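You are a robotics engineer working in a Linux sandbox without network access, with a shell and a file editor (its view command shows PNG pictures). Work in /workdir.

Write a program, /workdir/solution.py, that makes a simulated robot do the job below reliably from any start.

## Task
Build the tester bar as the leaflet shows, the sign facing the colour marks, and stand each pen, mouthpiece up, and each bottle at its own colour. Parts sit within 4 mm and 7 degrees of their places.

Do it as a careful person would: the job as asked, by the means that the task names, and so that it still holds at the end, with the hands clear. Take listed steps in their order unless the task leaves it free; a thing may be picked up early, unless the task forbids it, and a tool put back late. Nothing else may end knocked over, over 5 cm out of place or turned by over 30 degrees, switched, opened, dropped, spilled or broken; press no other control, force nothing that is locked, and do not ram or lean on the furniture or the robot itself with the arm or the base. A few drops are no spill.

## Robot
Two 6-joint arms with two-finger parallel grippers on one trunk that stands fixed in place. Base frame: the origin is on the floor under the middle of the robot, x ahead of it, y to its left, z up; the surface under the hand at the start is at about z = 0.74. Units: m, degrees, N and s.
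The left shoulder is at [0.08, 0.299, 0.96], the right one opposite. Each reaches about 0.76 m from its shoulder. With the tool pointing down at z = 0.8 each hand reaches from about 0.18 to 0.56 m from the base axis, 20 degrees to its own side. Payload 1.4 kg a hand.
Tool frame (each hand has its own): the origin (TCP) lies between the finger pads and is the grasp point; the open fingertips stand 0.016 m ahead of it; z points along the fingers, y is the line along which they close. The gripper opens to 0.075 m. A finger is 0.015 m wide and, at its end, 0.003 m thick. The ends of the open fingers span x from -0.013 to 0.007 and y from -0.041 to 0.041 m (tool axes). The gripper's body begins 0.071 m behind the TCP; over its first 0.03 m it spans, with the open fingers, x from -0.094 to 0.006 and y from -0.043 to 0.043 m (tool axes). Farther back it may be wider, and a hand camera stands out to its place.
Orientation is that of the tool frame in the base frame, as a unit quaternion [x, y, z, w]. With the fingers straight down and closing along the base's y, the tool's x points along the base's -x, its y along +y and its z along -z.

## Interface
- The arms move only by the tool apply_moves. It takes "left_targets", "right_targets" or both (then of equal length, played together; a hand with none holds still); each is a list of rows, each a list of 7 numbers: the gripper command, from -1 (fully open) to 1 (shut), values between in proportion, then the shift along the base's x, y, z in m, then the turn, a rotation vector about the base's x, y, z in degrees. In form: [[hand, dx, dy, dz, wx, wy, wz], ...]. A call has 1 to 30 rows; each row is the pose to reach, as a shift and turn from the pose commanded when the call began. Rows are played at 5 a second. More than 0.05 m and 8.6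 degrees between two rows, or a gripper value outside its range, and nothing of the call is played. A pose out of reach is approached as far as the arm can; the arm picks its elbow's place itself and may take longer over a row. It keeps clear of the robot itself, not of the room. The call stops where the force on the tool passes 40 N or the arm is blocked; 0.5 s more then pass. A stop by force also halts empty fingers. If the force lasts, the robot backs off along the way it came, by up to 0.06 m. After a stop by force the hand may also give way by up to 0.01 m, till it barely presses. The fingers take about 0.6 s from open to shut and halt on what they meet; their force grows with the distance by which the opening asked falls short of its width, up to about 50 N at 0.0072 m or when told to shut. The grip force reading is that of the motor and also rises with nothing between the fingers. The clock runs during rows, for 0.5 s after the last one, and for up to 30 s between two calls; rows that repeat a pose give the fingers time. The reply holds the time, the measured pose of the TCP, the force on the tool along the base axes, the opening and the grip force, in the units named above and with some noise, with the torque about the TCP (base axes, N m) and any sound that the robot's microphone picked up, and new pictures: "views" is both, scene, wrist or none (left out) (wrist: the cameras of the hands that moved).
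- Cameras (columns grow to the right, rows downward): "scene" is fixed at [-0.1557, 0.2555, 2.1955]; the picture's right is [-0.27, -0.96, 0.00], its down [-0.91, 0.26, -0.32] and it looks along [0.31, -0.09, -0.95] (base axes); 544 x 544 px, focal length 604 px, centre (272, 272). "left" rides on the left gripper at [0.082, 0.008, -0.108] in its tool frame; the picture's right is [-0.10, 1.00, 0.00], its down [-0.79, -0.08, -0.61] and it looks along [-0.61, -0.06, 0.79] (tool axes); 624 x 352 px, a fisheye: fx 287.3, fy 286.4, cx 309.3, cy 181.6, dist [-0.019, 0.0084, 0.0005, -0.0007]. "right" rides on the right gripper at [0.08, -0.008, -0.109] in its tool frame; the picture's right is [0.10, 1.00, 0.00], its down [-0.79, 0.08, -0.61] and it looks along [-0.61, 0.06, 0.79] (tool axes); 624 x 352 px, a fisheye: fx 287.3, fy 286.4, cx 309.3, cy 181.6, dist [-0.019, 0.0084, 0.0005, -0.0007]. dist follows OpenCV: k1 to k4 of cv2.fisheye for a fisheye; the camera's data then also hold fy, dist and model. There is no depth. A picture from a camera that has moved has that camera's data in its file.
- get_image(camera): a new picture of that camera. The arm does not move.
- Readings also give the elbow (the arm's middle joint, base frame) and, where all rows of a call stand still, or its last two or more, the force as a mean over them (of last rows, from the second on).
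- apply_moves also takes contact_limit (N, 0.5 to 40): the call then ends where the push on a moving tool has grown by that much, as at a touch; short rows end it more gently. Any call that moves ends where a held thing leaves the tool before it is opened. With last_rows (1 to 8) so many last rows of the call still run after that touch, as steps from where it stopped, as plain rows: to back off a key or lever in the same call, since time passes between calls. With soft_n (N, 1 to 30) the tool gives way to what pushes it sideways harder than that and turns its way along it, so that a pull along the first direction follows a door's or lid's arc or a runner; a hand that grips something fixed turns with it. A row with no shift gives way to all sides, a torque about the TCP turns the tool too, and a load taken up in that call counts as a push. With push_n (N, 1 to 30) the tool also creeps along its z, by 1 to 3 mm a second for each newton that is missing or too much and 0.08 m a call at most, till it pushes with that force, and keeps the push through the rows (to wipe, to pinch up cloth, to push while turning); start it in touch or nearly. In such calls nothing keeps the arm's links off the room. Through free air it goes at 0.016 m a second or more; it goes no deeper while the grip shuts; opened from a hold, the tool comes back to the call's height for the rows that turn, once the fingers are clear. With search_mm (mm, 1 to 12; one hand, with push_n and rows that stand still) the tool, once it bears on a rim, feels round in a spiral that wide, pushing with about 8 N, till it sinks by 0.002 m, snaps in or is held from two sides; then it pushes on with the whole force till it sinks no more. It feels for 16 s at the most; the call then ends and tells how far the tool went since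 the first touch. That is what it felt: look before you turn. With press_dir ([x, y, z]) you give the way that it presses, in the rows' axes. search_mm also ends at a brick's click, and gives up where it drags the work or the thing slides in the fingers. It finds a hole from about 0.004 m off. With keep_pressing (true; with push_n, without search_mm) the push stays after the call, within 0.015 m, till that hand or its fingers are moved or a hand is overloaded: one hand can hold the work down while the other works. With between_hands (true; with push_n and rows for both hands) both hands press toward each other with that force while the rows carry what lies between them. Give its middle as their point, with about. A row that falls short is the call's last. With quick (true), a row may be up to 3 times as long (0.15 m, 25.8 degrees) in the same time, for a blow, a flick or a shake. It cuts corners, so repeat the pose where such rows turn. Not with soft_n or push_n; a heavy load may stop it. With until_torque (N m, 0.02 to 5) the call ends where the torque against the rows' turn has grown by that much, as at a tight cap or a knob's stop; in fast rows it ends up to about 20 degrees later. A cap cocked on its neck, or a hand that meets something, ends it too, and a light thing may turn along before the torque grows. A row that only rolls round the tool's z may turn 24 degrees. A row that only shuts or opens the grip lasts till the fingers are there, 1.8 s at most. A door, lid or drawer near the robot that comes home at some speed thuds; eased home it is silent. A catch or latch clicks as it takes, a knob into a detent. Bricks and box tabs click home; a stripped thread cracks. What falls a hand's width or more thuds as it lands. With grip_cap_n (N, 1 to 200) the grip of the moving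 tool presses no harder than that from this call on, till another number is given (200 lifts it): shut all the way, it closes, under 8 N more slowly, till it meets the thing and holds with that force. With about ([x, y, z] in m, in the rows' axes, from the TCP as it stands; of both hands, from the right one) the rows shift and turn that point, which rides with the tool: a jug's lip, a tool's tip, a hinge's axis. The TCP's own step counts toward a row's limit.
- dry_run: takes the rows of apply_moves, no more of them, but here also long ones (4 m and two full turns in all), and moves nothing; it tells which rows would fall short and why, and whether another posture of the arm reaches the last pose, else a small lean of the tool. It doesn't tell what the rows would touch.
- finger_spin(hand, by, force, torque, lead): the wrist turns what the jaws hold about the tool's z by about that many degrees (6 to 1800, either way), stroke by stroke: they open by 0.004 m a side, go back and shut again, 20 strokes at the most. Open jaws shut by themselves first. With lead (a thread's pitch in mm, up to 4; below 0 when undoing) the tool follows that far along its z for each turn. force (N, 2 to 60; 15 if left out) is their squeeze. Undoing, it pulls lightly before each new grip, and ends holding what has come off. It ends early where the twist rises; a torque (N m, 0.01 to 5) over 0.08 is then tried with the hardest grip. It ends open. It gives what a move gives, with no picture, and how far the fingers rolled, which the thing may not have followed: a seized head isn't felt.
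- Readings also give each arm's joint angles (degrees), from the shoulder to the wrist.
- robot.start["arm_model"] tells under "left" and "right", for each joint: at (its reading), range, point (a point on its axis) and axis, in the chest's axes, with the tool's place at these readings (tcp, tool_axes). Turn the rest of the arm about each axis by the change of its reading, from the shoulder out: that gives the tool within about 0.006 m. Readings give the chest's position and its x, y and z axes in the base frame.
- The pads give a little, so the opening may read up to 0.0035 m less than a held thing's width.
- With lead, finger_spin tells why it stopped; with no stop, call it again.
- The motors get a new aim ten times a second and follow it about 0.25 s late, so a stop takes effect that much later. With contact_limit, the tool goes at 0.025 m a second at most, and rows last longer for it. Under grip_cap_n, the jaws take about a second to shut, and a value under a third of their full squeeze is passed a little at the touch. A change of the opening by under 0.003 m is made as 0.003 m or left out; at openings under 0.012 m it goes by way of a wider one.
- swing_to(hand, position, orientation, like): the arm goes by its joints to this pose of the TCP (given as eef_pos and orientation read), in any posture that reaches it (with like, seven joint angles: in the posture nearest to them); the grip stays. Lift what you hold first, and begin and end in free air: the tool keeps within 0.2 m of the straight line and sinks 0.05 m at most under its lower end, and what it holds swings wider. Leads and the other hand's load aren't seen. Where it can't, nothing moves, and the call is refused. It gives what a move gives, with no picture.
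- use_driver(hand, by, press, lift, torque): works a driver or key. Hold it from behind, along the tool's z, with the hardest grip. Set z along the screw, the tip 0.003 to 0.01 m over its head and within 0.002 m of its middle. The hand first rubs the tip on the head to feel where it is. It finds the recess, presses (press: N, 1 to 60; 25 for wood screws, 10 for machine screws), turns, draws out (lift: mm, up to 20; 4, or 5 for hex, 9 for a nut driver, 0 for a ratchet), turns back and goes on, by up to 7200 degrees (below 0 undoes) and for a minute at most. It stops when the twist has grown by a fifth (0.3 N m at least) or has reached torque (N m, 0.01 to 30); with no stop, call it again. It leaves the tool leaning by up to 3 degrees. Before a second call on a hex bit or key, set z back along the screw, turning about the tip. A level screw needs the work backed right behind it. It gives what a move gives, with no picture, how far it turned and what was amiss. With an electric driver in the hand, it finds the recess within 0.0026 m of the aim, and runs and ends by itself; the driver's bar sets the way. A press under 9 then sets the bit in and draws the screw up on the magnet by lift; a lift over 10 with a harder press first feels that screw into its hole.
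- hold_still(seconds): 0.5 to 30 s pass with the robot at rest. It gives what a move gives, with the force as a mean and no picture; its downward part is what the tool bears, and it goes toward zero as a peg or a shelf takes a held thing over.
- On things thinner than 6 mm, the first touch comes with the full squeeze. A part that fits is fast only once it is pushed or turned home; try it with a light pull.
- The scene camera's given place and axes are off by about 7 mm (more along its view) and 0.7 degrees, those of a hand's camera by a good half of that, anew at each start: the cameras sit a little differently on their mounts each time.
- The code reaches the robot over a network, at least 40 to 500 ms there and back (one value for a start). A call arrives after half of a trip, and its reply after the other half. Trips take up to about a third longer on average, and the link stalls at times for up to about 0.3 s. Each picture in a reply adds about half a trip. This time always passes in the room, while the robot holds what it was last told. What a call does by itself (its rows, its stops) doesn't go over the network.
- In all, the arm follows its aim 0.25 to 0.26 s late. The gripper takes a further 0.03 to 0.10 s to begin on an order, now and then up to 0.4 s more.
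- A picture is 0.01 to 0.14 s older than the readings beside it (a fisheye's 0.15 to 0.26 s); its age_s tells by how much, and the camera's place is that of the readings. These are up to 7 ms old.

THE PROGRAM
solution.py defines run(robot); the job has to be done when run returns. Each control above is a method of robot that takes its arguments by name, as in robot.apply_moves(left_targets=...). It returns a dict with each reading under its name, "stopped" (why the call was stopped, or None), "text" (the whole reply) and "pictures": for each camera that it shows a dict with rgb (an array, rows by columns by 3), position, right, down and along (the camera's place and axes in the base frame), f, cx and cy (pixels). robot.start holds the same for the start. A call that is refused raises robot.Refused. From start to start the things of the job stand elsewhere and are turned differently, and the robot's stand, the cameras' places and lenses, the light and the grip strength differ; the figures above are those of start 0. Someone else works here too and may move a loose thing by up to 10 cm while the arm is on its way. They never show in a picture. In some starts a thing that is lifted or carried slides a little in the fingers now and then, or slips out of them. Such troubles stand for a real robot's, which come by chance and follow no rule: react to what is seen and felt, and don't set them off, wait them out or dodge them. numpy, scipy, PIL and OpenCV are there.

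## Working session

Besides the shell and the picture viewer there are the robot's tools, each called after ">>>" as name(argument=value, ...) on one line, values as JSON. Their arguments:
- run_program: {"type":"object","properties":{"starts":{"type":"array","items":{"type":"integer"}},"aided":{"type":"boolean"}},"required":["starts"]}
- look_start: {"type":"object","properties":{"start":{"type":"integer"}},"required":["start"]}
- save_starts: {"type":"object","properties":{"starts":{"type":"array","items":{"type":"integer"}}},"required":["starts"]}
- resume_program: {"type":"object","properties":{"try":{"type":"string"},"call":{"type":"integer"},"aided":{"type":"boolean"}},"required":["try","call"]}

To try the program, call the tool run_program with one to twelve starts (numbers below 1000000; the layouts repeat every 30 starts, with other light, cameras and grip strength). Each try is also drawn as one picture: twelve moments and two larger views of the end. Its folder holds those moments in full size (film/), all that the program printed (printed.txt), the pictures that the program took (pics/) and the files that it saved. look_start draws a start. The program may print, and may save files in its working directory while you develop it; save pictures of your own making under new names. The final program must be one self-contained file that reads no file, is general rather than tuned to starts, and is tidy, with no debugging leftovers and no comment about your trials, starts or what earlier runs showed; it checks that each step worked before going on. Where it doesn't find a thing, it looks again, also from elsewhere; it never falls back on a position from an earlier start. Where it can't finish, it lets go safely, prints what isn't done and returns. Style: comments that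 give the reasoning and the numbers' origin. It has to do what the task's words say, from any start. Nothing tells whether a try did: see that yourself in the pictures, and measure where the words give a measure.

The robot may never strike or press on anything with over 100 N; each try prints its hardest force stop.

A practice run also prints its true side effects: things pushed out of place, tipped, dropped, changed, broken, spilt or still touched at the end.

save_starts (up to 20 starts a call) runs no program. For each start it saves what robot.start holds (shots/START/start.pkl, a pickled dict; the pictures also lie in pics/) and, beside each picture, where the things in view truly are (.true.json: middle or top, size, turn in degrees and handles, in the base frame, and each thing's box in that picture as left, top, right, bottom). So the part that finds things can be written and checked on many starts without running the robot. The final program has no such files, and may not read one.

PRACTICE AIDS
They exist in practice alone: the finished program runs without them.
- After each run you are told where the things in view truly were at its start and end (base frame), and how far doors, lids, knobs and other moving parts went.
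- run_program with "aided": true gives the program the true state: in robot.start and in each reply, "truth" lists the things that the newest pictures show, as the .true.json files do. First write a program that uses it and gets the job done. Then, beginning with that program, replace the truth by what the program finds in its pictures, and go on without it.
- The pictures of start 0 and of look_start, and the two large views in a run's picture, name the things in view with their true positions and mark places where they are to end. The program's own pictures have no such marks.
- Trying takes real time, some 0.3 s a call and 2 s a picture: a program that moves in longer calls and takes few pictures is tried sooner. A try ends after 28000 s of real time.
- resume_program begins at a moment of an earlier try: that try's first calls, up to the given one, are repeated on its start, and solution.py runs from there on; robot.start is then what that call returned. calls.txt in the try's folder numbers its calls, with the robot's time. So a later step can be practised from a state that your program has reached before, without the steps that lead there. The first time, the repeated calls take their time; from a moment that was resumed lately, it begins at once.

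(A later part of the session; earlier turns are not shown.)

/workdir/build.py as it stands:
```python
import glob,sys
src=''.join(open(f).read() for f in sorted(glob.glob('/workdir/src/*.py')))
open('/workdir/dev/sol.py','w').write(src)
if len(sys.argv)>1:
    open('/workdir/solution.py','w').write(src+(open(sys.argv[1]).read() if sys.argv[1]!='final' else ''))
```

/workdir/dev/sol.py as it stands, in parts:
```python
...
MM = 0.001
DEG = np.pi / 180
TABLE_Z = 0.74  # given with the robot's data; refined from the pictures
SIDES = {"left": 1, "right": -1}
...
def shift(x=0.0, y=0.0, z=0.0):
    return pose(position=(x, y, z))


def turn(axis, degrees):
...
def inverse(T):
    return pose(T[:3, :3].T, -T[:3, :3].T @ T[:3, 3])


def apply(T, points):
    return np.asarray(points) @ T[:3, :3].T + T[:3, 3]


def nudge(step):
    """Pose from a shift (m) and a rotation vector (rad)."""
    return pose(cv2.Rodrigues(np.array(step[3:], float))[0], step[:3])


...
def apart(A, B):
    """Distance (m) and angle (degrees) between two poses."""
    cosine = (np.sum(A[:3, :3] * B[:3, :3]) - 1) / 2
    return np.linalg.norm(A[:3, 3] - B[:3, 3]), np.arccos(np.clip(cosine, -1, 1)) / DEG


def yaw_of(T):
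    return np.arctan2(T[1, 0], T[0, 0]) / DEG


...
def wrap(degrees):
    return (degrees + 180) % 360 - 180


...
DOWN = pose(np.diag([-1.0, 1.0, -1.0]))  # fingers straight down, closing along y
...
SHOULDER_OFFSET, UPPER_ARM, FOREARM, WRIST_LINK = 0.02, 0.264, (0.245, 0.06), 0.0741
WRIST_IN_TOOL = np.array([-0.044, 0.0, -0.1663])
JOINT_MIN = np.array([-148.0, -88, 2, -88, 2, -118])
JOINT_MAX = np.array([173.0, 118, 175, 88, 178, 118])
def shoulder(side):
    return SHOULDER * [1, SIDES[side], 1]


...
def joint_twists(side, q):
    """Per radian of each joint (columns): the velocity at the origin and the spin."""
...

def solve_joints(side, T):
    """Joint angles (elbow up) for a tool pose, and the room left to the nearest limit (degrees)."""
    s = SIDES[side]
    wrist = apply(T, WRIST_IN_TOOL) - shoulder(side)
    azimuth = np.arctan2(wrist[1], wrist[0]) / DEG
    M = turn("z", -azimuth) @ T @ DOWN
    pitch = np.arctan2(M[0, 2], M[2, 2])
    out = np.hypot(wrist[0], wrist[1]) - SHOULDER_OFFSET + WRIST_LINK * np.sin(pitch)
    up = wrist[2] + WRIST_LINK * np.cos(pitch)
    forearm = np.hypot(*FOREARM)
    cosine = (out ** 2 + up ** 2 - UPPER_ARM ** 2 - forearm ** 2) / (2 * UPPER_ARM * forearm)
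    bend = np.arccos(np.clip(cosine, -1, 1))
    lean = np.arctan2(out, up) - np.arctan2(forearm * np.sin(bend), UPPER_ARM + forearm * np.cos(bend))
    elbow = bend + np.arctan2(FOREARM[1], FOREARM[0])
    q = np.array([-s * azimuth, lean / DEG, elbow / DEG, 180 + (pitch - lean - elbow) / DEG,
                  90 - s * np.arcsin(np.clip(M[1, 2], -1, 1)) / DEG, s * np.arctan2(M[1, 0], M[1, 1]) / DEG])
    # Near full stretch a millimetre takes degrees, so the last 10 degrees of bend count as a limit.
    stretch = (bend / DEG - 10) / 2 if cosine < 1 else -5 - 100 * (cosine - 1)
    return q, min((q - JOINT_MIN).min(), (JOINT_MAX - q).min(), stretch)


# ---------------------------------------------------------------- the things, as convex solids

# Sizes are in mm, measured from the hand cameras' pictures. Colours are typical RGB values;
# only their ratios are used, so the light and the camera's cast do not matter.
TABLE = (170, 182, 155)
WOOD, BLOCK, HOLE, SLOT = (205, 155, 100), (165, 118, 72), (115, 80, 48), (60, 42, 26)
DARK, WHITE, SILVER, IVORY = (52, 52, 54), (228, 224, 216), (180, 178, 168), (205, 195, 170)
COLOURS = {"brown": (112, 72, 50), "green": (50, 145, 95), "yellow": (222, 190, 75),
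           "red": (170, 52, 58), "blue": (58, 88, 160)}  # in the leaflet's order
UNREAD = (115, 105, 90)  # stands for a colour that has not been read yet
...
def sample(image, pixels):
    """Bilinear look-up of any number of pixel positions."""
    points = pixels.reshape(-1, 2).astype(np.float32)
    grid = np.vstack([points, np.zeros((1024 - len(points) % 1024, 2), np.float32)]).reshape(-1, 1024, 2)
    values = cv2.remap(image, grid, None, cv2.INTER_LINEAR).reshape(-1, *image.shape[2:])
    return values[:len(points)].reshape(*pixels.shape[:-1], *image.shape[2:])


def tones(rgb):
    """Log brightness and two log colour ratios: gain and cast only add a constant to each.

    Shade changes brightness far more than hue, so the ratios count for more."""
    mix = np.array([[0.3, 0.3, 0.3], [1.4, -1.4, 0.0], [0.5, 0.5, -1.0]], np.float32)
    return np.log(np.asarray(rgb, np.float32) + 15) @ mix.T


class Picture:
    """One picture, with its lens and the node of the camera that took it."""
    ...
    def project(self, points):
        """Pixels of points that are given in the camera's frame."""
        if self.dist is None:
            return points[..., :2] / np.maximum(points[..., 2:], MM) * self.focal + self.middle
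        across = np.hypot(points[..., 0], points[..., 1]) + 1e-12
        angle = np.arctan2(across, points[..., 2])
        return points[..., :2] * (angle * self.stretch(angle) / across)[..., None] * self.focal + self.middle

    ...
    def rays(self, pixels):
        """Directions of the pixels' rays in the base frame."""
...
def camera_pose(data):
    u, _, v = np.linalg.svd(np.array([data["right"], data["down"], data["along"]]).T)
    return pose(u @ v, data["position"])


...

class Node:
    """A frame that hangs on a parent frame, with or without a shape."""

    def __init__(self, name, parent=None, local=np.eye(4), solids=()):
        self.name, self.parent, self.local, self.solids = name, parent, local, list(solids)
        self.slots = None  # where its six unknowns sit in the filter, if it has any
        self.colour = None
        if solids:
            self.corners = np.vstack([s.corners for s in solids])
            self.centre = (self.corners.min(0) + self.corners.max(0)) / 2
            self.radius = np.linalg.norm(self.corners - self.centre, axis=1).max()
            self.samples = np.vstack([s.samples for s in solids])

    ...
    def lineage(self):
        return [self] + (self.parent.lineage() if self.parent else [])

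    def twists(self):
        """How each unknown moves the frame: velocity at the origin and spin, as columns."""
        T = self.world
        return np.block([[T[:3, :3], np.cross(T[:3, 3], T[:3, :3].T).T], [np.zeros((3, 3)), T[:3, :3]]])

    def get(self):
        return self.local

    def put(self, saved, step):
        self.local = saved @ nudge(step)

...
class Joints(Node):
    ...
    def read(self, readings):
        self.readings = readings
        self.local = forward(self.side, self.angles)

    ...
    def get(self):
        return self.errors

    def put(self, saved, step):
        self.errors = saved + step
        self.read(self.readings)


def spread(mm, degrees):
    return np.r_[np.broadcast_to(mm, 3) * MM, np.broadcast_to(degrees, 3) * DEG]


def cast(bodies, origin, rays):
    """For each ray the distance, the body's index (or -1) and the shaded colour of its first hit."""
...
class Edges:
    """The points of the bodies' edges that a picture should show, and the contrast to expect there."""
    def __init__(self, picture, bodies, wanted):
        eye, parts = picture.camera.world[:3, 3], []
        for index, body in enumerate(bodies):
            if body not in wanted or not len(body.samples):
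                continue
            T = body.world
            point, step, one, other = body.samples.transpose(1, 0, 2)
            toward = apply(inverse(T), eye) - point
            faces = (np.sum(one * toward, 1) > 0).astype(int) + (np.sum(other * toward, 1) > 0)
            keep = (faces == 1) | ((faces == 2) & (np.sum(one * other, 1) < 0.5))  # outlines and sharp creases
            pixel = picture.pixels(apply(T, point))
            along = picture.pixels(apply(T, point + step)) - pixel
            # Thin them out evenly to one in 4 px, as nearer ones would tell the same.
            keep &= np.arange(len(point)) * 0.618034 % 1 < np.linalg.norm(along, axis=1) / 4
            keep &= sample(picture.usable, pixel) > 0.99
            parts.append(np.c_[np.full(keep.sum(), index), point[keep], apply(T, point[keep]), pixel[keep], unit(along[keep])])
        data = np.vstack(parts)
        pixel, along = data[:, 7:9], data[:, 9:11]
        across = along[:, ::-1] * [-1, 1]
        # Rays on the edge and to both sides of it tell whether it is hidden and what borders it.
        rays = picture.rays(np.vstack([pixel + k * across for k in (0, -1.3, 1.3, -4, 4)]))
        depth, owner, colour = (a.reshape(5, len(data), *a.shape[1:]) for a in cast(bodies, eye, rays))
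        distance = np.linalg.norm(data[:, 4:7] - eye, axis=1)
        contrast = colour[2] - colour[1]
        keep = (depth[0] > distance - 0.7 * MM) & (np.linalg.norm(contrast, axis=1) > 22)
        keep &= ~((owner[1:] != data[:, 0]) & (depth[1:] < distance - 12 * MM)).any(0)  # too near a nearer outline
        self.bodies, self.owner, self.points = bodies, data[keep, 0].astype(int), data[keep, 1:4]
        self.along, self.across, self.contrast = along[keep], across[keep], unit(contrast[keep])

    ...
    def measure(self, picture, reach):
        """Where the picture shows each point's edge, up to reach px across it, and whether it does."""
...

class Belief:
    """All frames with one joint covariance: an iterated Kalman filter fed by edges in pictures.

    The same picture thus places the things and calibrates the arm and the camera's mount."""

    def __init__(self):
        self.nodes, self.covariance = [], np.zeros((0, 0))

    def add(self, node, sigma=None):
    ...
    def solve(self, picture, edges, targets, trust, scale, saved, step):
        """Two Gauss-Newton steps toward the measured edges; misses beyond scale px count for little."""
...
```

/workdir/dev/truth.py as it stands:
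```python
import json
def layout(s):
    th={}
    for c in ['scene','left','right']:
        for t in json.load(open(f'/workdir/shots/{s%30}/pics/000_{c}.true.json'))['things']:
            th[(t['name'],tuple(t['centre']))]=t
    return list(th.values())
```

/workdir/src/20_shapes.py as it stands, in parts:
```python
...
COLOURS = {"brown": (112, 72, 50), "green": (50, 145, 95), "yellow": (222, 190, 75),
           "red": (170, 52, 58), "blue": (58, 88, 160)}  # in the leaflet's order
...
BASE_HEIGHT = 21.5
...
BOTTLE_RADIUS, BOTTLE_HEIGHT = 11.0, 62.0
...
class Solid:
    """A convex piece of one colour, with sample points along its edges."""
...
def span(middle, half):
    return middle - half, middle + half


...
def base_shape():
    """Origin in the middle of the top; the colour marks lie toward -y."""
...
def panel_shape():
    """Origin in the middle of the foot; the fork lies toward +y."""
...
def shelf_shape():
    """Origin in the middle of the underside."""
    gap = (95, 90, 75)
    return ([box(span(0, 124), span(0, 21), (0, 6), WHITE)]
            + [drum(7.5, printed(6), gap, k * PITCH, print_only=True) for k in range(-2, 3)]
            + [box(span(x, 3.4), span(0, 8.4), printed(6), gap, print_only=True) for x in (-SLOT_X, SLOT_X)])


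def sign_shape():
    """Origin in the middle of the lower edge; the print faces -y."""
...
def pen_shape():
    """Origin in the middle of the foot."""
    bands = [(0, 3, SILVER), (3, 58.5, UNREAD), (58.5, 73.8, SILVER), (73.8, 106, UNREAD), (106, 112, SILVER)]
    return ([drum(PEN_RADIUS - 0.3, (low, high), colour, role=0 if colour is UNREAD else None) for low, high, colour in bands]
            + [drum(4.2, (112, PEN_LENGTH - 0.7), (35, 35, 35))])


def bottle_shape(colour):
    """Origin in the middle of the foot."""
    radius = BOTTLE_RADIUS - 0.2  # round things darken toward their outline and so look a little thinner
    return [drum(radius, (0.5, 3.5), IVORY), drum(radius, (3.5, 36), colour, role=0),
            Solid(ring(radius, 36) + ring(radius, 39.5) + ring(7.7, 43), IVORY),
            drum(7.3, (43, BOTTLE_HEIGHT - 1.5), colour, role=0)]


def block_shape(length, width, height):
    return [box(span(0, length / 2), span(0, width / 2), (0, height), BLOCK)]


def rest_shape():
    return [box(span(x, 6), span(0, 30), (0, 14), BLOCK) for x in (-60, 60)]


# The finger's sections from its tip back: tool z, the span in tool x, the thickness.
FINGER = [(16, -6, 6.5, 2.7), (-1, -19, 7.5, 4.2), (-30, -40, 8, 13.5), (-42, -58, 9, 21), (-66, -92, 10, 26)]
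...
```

View /workdir/v/a.png

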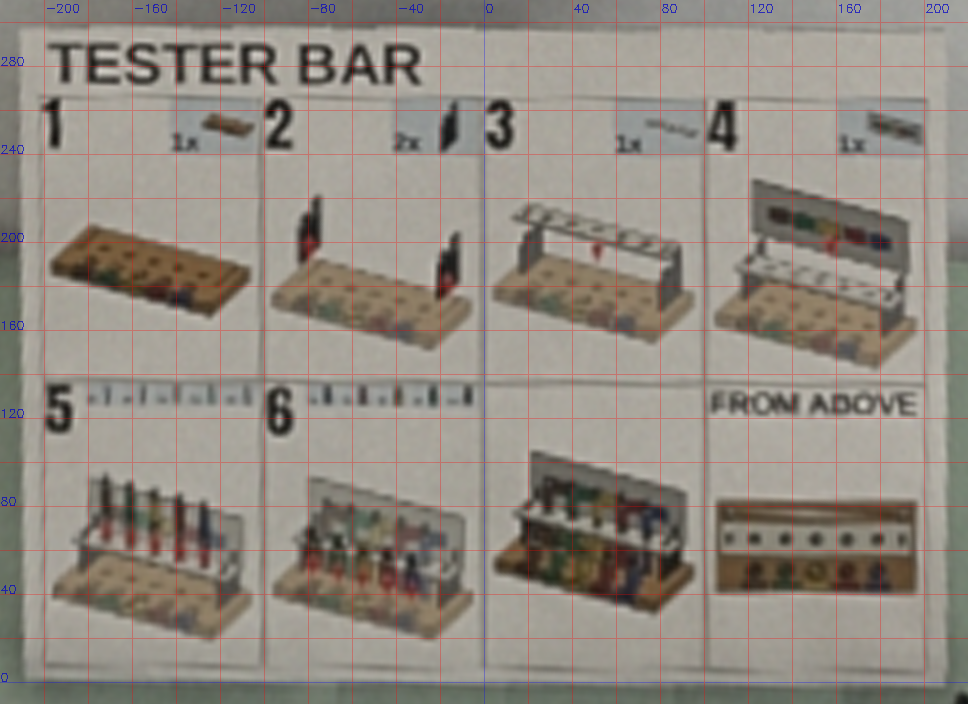

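```bash
cd /workdir && python3 - <<'EOF'
s=open('src/10_geom.py').read()
a=s.index("def solve_joints"); 
s=s[:a]+'''def solve_joints(side, T):
    """Joint angles (elbow up) for a tool pose; out of reach, those of the stretched arm."""
    s = SIDES[side]
    wrist = apply(T, WRIST_IN_TOOL) - shoulder(side)
    azimuth = np.arctan2(wrist[1], wrist[0]) / DEG
    M = turn("z", -azimuth) @ T @ DOWN
    pitch = np.arctan2(M[0, 2], M[2, 2])
    out = np.hypot(wrist[0], wrist[1]) - SHOULDER_OFFSET + WRIST_LINK * np.sin(pitch)
    up = wrist[2] + WRIST_LINK * np.cos(pitch)
    forearm = np.hypot(*FOREARM)
    cosine = (out ** 2 + up ** 2 - UPPER_ARM ** 2 - forearm ** 2) / (2 * UPPER_ARM * forearm)
    bend = np.arccos(min(max(cosine, -1), 1))
    lean = np.arctan2(out, up) - np.arctan2(forearm * np.sin(bend), UPPER_ARM + forearm * np.cos(bend))
    elbow = bend + np.arctan2(FOREARM[1], FOREARM[0])
    return np.array([-s * azimuth, lean / DEG, elbow / DEG, 180 + (pitch - lean - elbow) / DEG,
                     90 - s * np.arcsin(min(max(M[1, 2], -1), 1)) / DEG, s * np.arctan2(M[1, 0], M[1, 1]) / DEG])


def joint_room(q):
    """Degrees to the nearest joint limit."""
    return min((q - JOINT_MIN).min(), (JOINT_MAX - q).min())


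def tool_jacobian(side, q, point):
    """Velocity of a point on the tool and its spin, per radian of each joint."""
    twists = joint_twists(side, q)
    return np.vstack([twists[:3] + np.cross(twists[3:].T, point).T, twists[3:]])


'''
s=s.replace("JOINT_MIN = np.array([-148.0, -88, 2, -88, 2, -118])","# The elbow is straight at 14 degrees; near there a millimetre takes degrees, so 26 counts as its limit.\nJOINT_MIN = np.array([-148.0, -88, 26, -88, 2, -118])")
open('src/10_geom.py','w').write(s)

s=open('src/20_shapes.py').read()
s=s.replace('''# The finger's sections''','''def leaflet_shape():
    """An A3 board that leans back by 31 degrees. Origin on the table, under its lower edge."""
    def patch(x, up, thick, colour, **options):
        return Solid(apply(shift(z=8) @ turn("x", -31), list(itertools.product(x, thick, up))), colour,
                     edges=False, **options)
    prints = [((-197, -30), (272, 290), (130, 128, 122))]
    for x, upper, lower in zip((-150, -50, 50, 150), (1.0, 0.5, 0.5, 0.6), (0.6, 0.7, 1.4, 1.0)):
        prints += [(span(x, 40), up, np.array([215, 212, 200]) - ink * np.array([85, 108, 128]))
                   for up, ink in (((165, 202), upper), ((35, 85), lower))]
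    return ([patch(span(0, 210), (0, 297), (0, 4), (215, 212, 200))]
            + [patch(x, up, (-0.1, 1), colour, print_only=True) for x, up, colour in prints])


# The finger's sections''')
open('src/20_shapes.py','w').write(s)

s=open('src/30_vision.py').read()
a=s.index("class Belief:")
s=s[:a]+'''class Template:
    """How some bodies and a rim round them should look in a picture: points with their tones."""

    def __init__(self, picture, family, others=(), rays=350):
        eye = picture.camera.world[:3, 3]
        corners = np.vstack([apply(body.world, body.corners) for body in family])
        pixels = picture.pixels(corners)
        low, high = np.clip([pixels.min(0), pixels.max(0)], -60, np.add(picture.usable.shape[::-1], 60))
        area = min(ConvexHull(pixels, qhull_options="QJ").volume, np.prod(high - low))
        self.step = step = max(0.8, np.sqrt(area / rays))
        grid = np.stack(np.meshgrid(*[np.arange(a - 4 * step, b + 4 * step, step) for a, b in zip(low, high)]), -1)
        directions = picture.rays(grid.reshape(-1, 2))
        depth, owner, colour = cast([*family, *others], eye, directions)
        own = (owner >= 0) & (owner < len(family))
        keep = cv2.dilate(own.reshape(grid.shape[:2]).astype(np.uint8), np.ones((7, 7))).ravel() > 0
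        depth = np.where(own, depth, np.median(depth[own]) if own.any() else 1)
        self.picture, self.points = picture, (eye + directions * depth[:, None])[keep]
        self.tones = cv2.GaussianBlur(tones(colour).reshape(*grid.shape[:2], 3), (0, 0), 0.6).reshape(-1, 3)[keep]

    def scores(self, image, usable, shifts, spins=None):
        """For each small move of the bodies, the share of their contrast that the picture bears out."""
        if not len(self.points):
            return np.zeros(len(shifts))
        view = inverse(self.picture.camera.world)
        points = apply(view, self.points).astype(np.float32)
        if spins is not None:
            middle = points.mean(0)
            turns = Rotation.from_rotvec(spins @ view[:3, :3].T).as_matrix().astype(np.float32)
            points = (points - middle) @ turns.transpose(0, 2, 1) + middle
        where = self.picture.project(points + (shifts @ view[:3, :3].T).astype(np.float32)[:, None])
        seen, weight = sample(image, where), sample(usable, where)
        total = weight.sum(1) + 1e-6
        weighted = seen * weight[..., None]
        seen_mean, own_mean = weighted.sum(1) / total[:, None], weight @ self.tones / total[:, None]
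        both = weighted.reshape(len(seen), -1) @ self.tones.ravel() / total - np.sum(seen_mean * own_mean, 1)
        seen_power = np.einsum("mnc,mnc->m", weighted, seen) / total - np.sum(seen_mean ** 2, 1)
        own_power = weight @ np.sum(self.tones ** 2, 1) / total - np.sum(own_mean ** 2, 1)
        in_view = np.minimum(1, weight.mean(1) / 0.5)  # half of the thing is enough to know it by
        return 2 * both / (seen_power + own_power + 1e-3) * in_view


def uncovered(picture, bodies):
    """Mask of the usable pixels that none of these bodies covers."""
    height, width = picture.usable.shape
    pixels = np.stack(np.meshgrid(np.arange(1.5, width, 4), np.arange(1.5, height, 4)), -1)
    _, owner, _ = cast(bodies, picture.camera.world[:3, 3], picture.rays(pixels.reshape(-1, 2)))
    free = (owner < 0).astype(np.float32).reshape(pixels.shape[:2])
    return picture.usable * cv2.resize(free, (width, height), interpolation=cv2.INTER_NEAREST)


def tint(picture, bodies, body, role):
    """Median tones of the pixels that show a body's coloured patch, or None if it is hidden."""
    patches = [solid for solid in body.solids if solid.role == role]
    corners = picture.pixels(apply(body.world, np.vstack([solid.corners for solid in patches])))
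    pixels = np.stack(np.meshgrid(*np.linspace(corners.min(0), corners.max(0), 24).T), -1).reshape(-1, 2)
    colour = patches[0].colour
    for solid in patches:
        solid.colour = (0, 0, 0)  # black marks the patch's pixels in the rendering
    shown = ~cast(bodies, picture.camera.world[:3, 3], picture.rays(pixels))[2].any(1)
    for solid in patches:
        solid.colour = colour
    shown &= sample(picture.usable, pixels) > 0.99
    return np.median(tones(sample(picture.smooth, pixels[shown])), 0) if shown.sum() >= 25 else None


def name_colours(tints):
    """The colours' names for five tints; as each occurs once, their common cast can be taken off."""
    known = tones(list(COLOURS.values()))
    cost = np.linalg.norm((tints - np.mean(tints, 0))[:, None] - (known - known.mean(0)), axis=2)
    return [list(COLOURS)[k] for k in linear_sum_assignment(cost ** 2)[1]]


SHOWN = 0.55  # a thing in its place shows 0.7 or more of its edges; by chance some 0.3 are met


class Belief:
    """All frames with one joint covariance: an iterated Kalman filter fed by edges in pictures.

    The same picture thus places the things and calibrates the arm and the camera's mount."""

    def __init__(self):
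        self.nodes, self.covariance = [], np.zeros((0, 0))
        self.random = np.random.default_rng(0)

    def add(self, node, sigma=None):
        self.nodes.append(node)
        if sigma is not None:
            node.slots = len(self.covariance) + np.arange(len(sigma))
            self.covariance = np.pad(self.covariance, (0, len(sigma)))
            self.forget(node.slots, sigma)
        return node

    def forget(self, slots, sigma):
        self.covariance[slots, :] = self.covariance[:, slots] = 0
        self.covariance[slots, slots] = np.square(sigma)

    def loosen(self, node, sigma, frame=None):
        """Allow for an unseen move of a node, along its own axes or those of another frame."""
        moves = np.linalg.solve(node.twists(), frame_twists(node.world if frame is None else frame)) * sigma
        self.covariance[np.ix_(node.slots, node.slots)] += moves @ moves.T

    def hang(self, node, parent, world, sigma):
        """Put a node at a new place, on a new parent."""
        node.parent, node.local = parent, inverse(parent.world) @ world
        self.forget(node.slots, sigma)

    def rehang(self, node, parent):
        """Hand a node over to a new parent where it is, with all that is known of it."""
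        change = np.eye(len(self.covariance))
        change[node.slots] = np.linalg.solve(node.twists(), self.twists(node, parent))
        self.covariance = change @ self.covariance @ change.T
        node.parent, node.local = parent, inverse(parent.world) @ node.world

    def twists(self, node, other):
        """How the unknowns move one node as seen from another."""
        H = np.zeros((6, len(self.covariance)))
        for sign, frames in ((1, node.lineage()), (-1, other.lineage())):
            for frame in frames:
                if frame.slots is not None:
                    H[:, frame.slots] += sign * frame.twists()
        return H

    def bodies(self):
        """The things whose places are known, and the hands."""
        return [node for node in self.nodes if node.solids and not any(n.lost for n in node.lineage())]

    def family(self, root):
        return [node for node in self.nodes if node.solids and root in node.lineage() and (node is root or not node.lost)]

    def save(self):
        return {node: node.get() for node in self.nodes if node.slots is not None}

    def restore(self, saved, step=None):
        for node, value in saved.items():
            node.put(value, None if step is None else step[node.slots])

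    def jacobian(self, picture, edges):
        """The edge points' pixels, and how the unknowns move them across their edges."""
        points = edges.world()
        pixel = picture.pixels(points)
        gradient = np.stack([np.sum((picture.pixels(points + 1e-5 * e) - pixel) * edges.across, 1) / 1e-5
                             for e in np.eye(3)], 1)
        wrench = np.c_[gradient, np.cross(points, gradient)]
        J = np.zeros((len(points), len(self.covariance)))
        for index in np.unique(edges.owner):
            own = edges.owner == index
            J[own] = wrench[own] @ self.twists(edges.bodies[index], picture.camera)
        return pixel, J

    def fit(self, picture, wanted, step=None):
        """Try fitting bodies to a picture's edges, beginning with a step of the unknowns.

        Returns the share of edges that the picture shows (of each body, and of all under None),
        and the step and covariance that accept would take."""
        bodies, saved = self.bodies(), self.save()
        step, covariance = np.zeros(len(self.covariance)) if step is None else step, self.covariance
        self.restore(saved, step)
        shares = dict.fromkeys([None, *wanted], 0.0)
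        for reaches in ((5, 3), (2,), (1.5,)):
            edges = Edges(picture, bodies, wanted)
            if len(edges.owner) < 12:
                break
            for reach in reaches:
                targets, found = edges.measure(picture, reach)
                for _ in range(2):
                    # Neighbouring points share their errors, so each counts as if it were 1 px unsure,
                    # and misses of more than a third of the reach count for little.
                    pixel, J = self.jacobian(picture, edges)
                    miss = np.sum((targets - pixel) * edges.across, 1)
                    weight = found / (1 + (3 * miss / reach) ** 2)
                    information = J.T @ (J * weight[:, None])
                    covariance = np.linalg.solve(np.eye(len(step)) + self.covariance @ information, self.covariance)
                    step = covariance @ (J.T @ (weight * (miss + J @ step)))
                    self.restore(saved, step)
            close = found & (np.abs(np.sum((targets - picture.pixels(edges.world())) * edges.across, 1)) < 1)
            shares[None] = close.mean()
            for body in wanted:
                own = edges.owner == bodies.index(body)
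                shares[body] = close[own].mean() if own.sum() >= 12 else np.nan
            wanted = [body for body in wanted if shares[body] >= SHOWN - 0.15]
            if not wanted:
                break
        self.restore(saved)
        return shares, step, (covariance + covariance.T) / 2

    def accept(self, step, covariance):
        self.restore(self.save(), step)
        self.covariance = covariance

    def align(self, picture, root, hands):
        """The step of the unknowns, within their uncertainty, that best lines a thing up with a picture.

        Edges are only found within 5 px; this cross-entropy search over tones closes larger gaps."""
        family = self.family(root)
        others = [body for body in self.bodies() if body not in family + hands]
        template = Template(picture, family, others, 600)
        if not len(template.points):
            return None
        usable = uncovered(picture, [body for body in hands if body not in family])
        middle = template.points.mean(0)
        H = frame_twists(shift(*-middle)) @ self.twists(root, picture.camera)
        variance, axes = np.linalg.eigh(H @ self.covariance @ H.T)
        sigma = np.sqrt(np.maximum(variance, 1e-12))
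        mean, scatter, image = np.zeros(6), 2 * np.eye(6), tones(picture.smooth)
        per_metre = picture.focal[0] / np.linalg.norm(middle - picture.camera.world[:3, 3])
        for count in (800, 300, 200, 200, 150, 150, 150):
            draws = self.random.multivariate_normal(mean, scatter, count)
            moves = (draws * sigma) @ axes.T
            blur = np.clip(0.2 * per_metre * moves[:, :3].std(0).max(), 0.5 * template.step, 2 * template.step)
            scores = template.scores(cv2.GaussianBlur(image, (0, 0), blur), usable, moves[:, :3], moves[:, 3:])
            best = draws[np.argsort(0.002 * np.sum(draws ** 2, 1) - scores)[:20]]
            mean, scatter = best[:10].mean(0), 0.9 * np.cov(best.T) + 0.15 * scatter
        return self.covariance @ H.T @ axes @ (mean / sigma)

    def search(self, picture, root, middle, reach, yaws, count=1):
        """The places within reach of middle where the picture looks most like a thing on the table.

        Returns (score, pose) pairs, best first."""
        kept, start, family = root.local, root.world, self.family(root)
        size = np.ptp(np.vstack([apply(inverse(start) @ body.world, body.corners) for body in family]), axis=0)
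        distance = np.linalg.norm(np.r_[middle, TABLE_Z] - picture.camera.world[:3, 3])
        pixel = distance / picture.focal[0]
        grid = max(1.3 * pixel, np.sort(size)[1] / 7)
        usable = uncovered(picture, [body for body in self.bodies() if body not in family])
        # A template holds as long as the line of sight changes by no more than some 7 degrees.
        counts = np.ceil(np.array(reach) / (0.12 * distance)).astype(int)
        half = reach / counts
        tiles = itertools.product(*[m + h * np.arange(1 - n, n, 2) for m, h, n in zip(middle, half, counts)])

        def scan(image, centre, yaw, half, grid, rays):
            world = shift(*centre - start[:2, 3]) @ start @ turn("z", yaw)
            root.local = inverse(root.parent.world) @ world
            moves = np.array([(x, y, 0) for x in np.arange(-half[0], half[0] + grid / 2, grid)
                              for y in np.arange(-half[1], half[1] + grid / 2, grid)])
            scores = Template(picture, family, rays=rays).scores(image, usable, moves)
            return scores.max(), shift(*moves[scores.argmax()]) @ world, yaw

        fine = tones(picture.smooth)
        coarse = cv2.GaussianBlur(fine, (0, 0), 0.4 * grid / pixel)
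        found = [scan(coarse, np.array(tile), yaw, half, grid, 120) for tile in tiles for yaw in yaws]
        turns = np.linspace(-0.5, 0.5, 5) * (yaws[1] - yaws[0]) if len(yaws) > 1 else [0]
        results = [max((scan(fine, world[:2, 3], yaw + k, (grid, grid), grid / 4, 400) for k in turns),
                       key=lambda result: result[0])[:2]
                   for _, world, yaw in sorted(found, key=lambda result: -result[0])[:count + 4]]
        root.local = kept
        return sorted(results, key=lambda result: -result[0])[:count]
'''
s=s.replace('''        T = self.world
        return np.block([[T[:3, :3], np.cross(T[:3, 3], T[:3, :3].T).T], [np.zeros((3, 3)), T[:3, :3]]])
''','''        return frame_twists(self.world)
''').replace('''        """How each unknown moves the frame: velocity at the origin and spin, as columns."""
''','''        """How each unknown moves the frame."""
''').replace("self.local = saved @ nudge(step)","self.local = saved if step is None else saved @ nudge(step)").replace("self.errors = saved + step","self.errors = saved if step is None else saved + step")
s=s.replace("        self.colour = None\n","        self.colour, self.lost = None, False\n")
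s=s.replace("        data = np.vstack(parts)\n","        data = np.vstack([np.zeros((0, 11))] + parts)\n")
s=s.replace("class Node:",'''def frame_twists(T):
    """Shifts along and turns about a frame's axes, as columns of velocity at the origin and spin."""
    x, y, z = T[:3, 3]
    twists = np.zeros((6, 6))
    twists[:3, :3] = twists[3:, 3:] = T[:3, :3]
    twists[:3, 3:] = np.array([[0, -z, y], [z, 0, -x], [-y, x, 0]]) @ T[:3, :3]
    return twists


class Node:''')
open('src/30_vision.py','w').write(s)
EOF
cat > src/35_bench.py <<'EOF'


# ---------------------------------------------------------------- the things on the table

def on_table(mm, degrees):
    """Uncertainty of a thing that stands on the table."""
    return spread((mm, mm, 0.1), (0.03, 0.03, degrees))


class Bench(Belief):
    """The job's things. Those that stand on the table are roots; the parts hang on their stands."""

    def __init__(self):
        super().__init__()
        # The scene camera's error (7 mm, and 0.7 degrees over 1.4 m) shifts all that it sees alike.
        # So the camera and the things hang on one frame, and a closer look at one corrects them all.
        self.table = self.add(Node("table", None, shift(0.4, 0.1, TABLE_Z)), spread((20, 20, 0.5), (0, 0, 1)))
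        self.roots = []
        self.leaflet = self.root("leaflet", leaflet_shape())
        self.base = self.root("base", base_shape(), BASE_HEIGHT)
        # The stands' holes are 12 mm deep or more and leave the parts a play of some 2 degrees.
        stand = self.root("panel block", block_shape(120, 76, 18))
        self.panels = [self.part("side panel", stand, (x, 0, 6), panel_shape(), spread((0.5, 0.5, 0.1), (0.2, 1.2, 0.3)))
                       for x in (-30, 30)]
        stand = self.root("shelf rest", rest_shape())
        self.shelf = self.part("shelf", stand, (0, 0, 14), shelf_shape(), on_table(1.5, 1))
        stand = self.root("sign block", block_shape(120, 50, 18))
        self.sign = self.part("sign", stand, (0, 0, 6), sign_shape(), spread((1, 0.5, 0.1), (2, 0.1, 0.3)))
        stand = self.root("pen block", block_shape(220, 48, 27))
        self.pens = [self.part("pen", stand, (45 * k, 0, 6), pen_shape(), spread((0.5, 0.5, 0.1), (1, 1, 0)))
                     for k in range(-2, 3)]
        self.bottles = [self.root("bottle", bottle_shape(colour)) for colour in COLOURS.values()]
        for bottle, name in zip(self.bottles, COLOURS):
            bottle.colour = name

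    def root(self, name, solids, height=0.0):
        node = self.add(Node(name, self.table, turn("z", -90) @ shift(z=height * MM), solids), on_table(0, 0))
        node.lost = True
        self.roots.append(node)
        return node

    def part(self, name, stand, place, solids, sigma):
        return self.add(Node(name, stand, shift(*np.array(place) * MM), solids), sigma)

    def stand(self, root, world, mm, degrees):
        self.hang(root, self.table, world, on_table(mm, 0 if root.name == "bottle" else degrees))
        root.lost = False

    def sweep(self, picture, middle, reach):
        """Search a picture for the lost things, the large ones first, as they hide false matches."""
        for root in self.roots:
            if root.lost and root not in self.bottles:
                score, world = self.search(picture, root, middle, reach, np.arange(-180, 180, 12))[0]
                print(root.name, round(float(score), 2), end='; ')
                if score > 0.5:
                    self.stand(root, world, 5, 2.5)
        # Brown and red are alike, so no bottle takes a place that suits another one better.
        found = [(score, k, world) for k, bottle in enumerate(self.bottles) if bottle.lost
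                 for score, world in self.search(picture, bottle, middle, reach, [0], 3)]
        taken = []
        for score, k, world in sorted(found, key=lambda match: -match[0]):
            if self.bottles[k].lost and all(apart(world, other)[0] > 2 * BOTTLE_RADIUS * MM for other in taken):
                print(self.bottles[k].colour, round(float(score), 2), end='; ')
            if score > 0.45 and self.bottles[k].lost and all(apart(world, other)[0] > 2 * BOTTLE_RADIUS * MM for other in taken):
                self.stand(self.bottles[k], world, 5, 0)
                taken.append(world)
EOF
python3 build.py
cat > dev/tscene.py <<'EOF'
import sys; sys.path.insert(0,'/workdir/dev')
from sol import *
import pickle,time
from truth import layout
np.set_printoptions(precision=1,suppress=True,linewidth=170)
BOT=dict(zip(COLOURS,['tobacco','menthol','vanilla','cherry','blueberry']))
def truth_of(B,s):
    T=layout(s); at=lambda n:[t for t in T if t['name']==n]
    p=at('side panel'); out={B.base:at('tester bar base')[0],B.panels[0].parent:dict(centre=(np.array(p[0]['centre'])+p[1]['centre'])/2,yaw=p[0]['yaw']),B.shelf.parent:at('pen shelf')[0],B.sign.parent:at('sign')[0],B.pens[0].parent:dict(at('blue tester pen')[0])}
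    out[B.pens[0].parent]['yaw']=wrap(out[B.pens[0].parent]['yaw']+180)
    for b in B.bottles: out[b]=at(BOT[b.colour]+' tester bottle')[0]
    return out
if __name__=='__main__':
  for s in map(int,sys.argv[1:]):
    d=pickle.load(open(f'shots/{s}/start.pkl','rb'))['pictures']['scene']; B=Bench(); t=time.time()
    pic=Picture(d,Node('scene',B.table,inverse(B.table.world)@camera_pose(d)))
    print(s,end=': '); B.sweep(pic,(.47,.13),(.32,.65))
    print('\n   %.0fs'%(time.time()-t),' | '.join('LOST' if r.lost else '%d %d'%tuple((r.world[:2,3]-t_['centre'][:2])*1000)+('' if r.name=='bottle' else ' %d'%wrap(yaw_of(r.world)-t_['yaw'])) for r,t_ in truth_of(B,s).items()),'leaflet',B.leaflet.world[:2,3]*1000,round(yaw_of(B.leaflet.world)),flush=True)
EOF
export OMP_NUM_THREADS=1 OPENBLAS_NUM_THREADS=1; (python3 dev/tscene.py 1 5 8 > /tmp/o1 2>&1 & python3 dev/tscene.py 20 21 14 > /tmp/o2 2>&1; wait); cat /tmp/o1 /tmp/o2
```

```text
1: leaflet 0.44; base 0.91; panel block 0.9; shelf rest 0.76; sign block 0.77; pen block 0.81; brown 0.83; red 0.77; blue 0.74; yellow 0.72; green 0.61; 
   61s -13 8 -1 | -13 12 0 | -14 10 -180 | -12 11 0 | -12 7 -180 | -11 7 | -12 5 | -11 8 | -10 6 | -11 6 leaflet [400. 100.] -90
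5: leaflet 0.33; base 0.9; panel block 0.86; shelf rest 0.51; sign block 0.76; pen block 0.84; brown 0.78; yellow 0.71; blue 0.62; green 0.55; red 0.29; red 0.27; 
   72s 3 12 0 | 3 13 2 | 0 -27 -178 | 4 17 179 | 5 11 -180 | -5 190 | 6 11 | 5 12 | LOST | 6 12 leaflet [400. 100.] -90
8: leaflet 0.44; base 0.91; panel block 0.86; shelf rest 0.76; sign block 0.76; pen block 0.69; brown 0.83; yellow 0.75; blue 0.61; green 0.55; red 0.35; red 0.35; 
   70s -6 0 -2 | -1 -1 0 | 0 0 179 | -3 -2 1 | -8 0 0 | -319 92 | -6 2 | -7 0 | LOST | -6 0 leaflet [400. 100.] -90
20: leaflet 0.54; base 0.89; panel block 0.89; shelf rest 0.43; sign block 0.77; pen block 0.86; brown 0.76; yellow 0.73; blue 0.61; green 0.54; red 0.32; red 0.28; 
   74s 0 -10 -2 | -2 -12 -1 | LOST | 0 -11 179 | 0 -5 179 | -18 46 | -1 -7 | -1 -7 | LOST | -1 -7 leaflet [686.7 265.8] -87
21: leaflet 0.39; base 0.64; panel block 0.92; shelf rest 0.69; sign block 0.84; pen block 0.61; yellow 0.86; green 0.83; blue 0.78; brown 0.6; red 0.43; red 0.33; 
   67s -3 12 0 | -8 14 1 | -7 11 -180 | -8 13 1 | -2 18 0 | 170 -127 | -4 14 | -4 16 | LOST | -3 16 leaflet [400. 100.] -90
14: leaflet 0.35; base 0.47; panel block 0.65; shelf rest 0.63; sign block 0.56; pen block 0.53; red 0.74; blue 0.73; brown 0.71; green 0.58; yellow 0.38; yellow 0.36; 
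   58s LOST | 26 29 -2 | 22 26 -180 | 32 -611 164 | -241 -434 -110 | 17 12 | 17 16 | LOST | 17 15 | 17 14 leaflet [400. 100.] -90
```

```bash
cd /workdir && ls -la . src dev && wc -l src/*.py
```

```text
.:
total 136
drwxr-xr-x  9 agent agent  4096 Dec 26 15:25 .
drwxr-xr-x 22 root  root   4096 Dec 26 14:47 ..
-rw-r--r--  1 agent agent   262 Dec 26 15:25 build.py
-rw-r--r--  1 agent agent 69537 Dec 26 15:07 cal1.pkl
-rw-r--r--  1 agent agent   372 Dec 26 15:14 cal1x.pkl
drwxr-xr-x  3 agent agent  4096 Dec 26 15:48 dev
-rw-r--r--  1 agent agent  1095 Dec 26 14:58 kin0.py
-rw-r--r--  1 agent agent   751 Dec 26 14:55 lay.py
-rw-r--r--  1 agent agent   562 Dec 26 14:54 mont.py
drwxr-xr-x  2 agent agent  4096 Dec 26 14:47 pics
drwxr-xr-x  9 agent agent  4096 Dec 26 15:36 runs
-rw-r--r--  1 agent agent   701 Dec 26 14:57 sheet.py
drwxr-xr-x 32 agent agent  4096 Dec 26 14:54 shots
-rw-r--r--  1 agent agent   883 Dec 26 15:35 solution.py
drwxr-xr-x  2 agent agent  4096 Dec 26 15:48 src
drwxr-xr-x  3 agent agent  4096 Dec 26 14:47 start0
drwxr-xr-x  2 agent agent  4096 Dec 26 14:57 v

dev:
total 88
drwxr-xr-x 3 agent agent  4096 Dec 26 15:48 .
drwxr-xr-x 9 agent agent  4096 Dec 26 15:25 ..
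drwxr-xr-x 2 agent agent  4096 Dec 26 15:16 __pycache__
-rw-r--r-- 1 agent agent  2063 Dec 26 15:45 calib1.py
-rw-r--r-- 1 agent agent  4568 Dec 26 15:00 core0.py
-rw-r--r-- 1 agent agent  3326 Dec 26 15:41 dims.py
-rw-r--r-- 1 agent agent  3988 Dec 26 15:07 fit0.py
-rw-r--r-- 1 agent agent  3672 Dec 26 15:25 geofit.py
-rw-r--r-- 1 agent agent 41671 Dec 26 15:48 sol.py
-rw-r--r-- 1 agent agent   247 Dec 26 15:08 truth.py
-rw-r--r-- 1 agent agent  1346 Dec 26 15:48 tscene.py

src:
total 52
drwxr-xr-x 2 agent agent  4096 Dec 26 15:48 .
drwxr-xr-x 9 agent agent  4096 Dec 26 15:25 ..
-rw-r--r-- 1 agent agent  5839 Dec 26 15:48 10_geom.py
-rw-r--r-- 1 agent agent  7600 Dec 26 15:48 20_shapes.py
-rw-r--r-- 1 agent agent 24478 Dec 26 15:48 30_vision.py
-rw-r--r-- 1 agent agent  3754 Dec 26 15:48 35_bench.py
  174 src/10_geom.py
  160 src/20_shapes.py
  472 src/30_vision.py
   66 src/35_bench.py
  872 total
```

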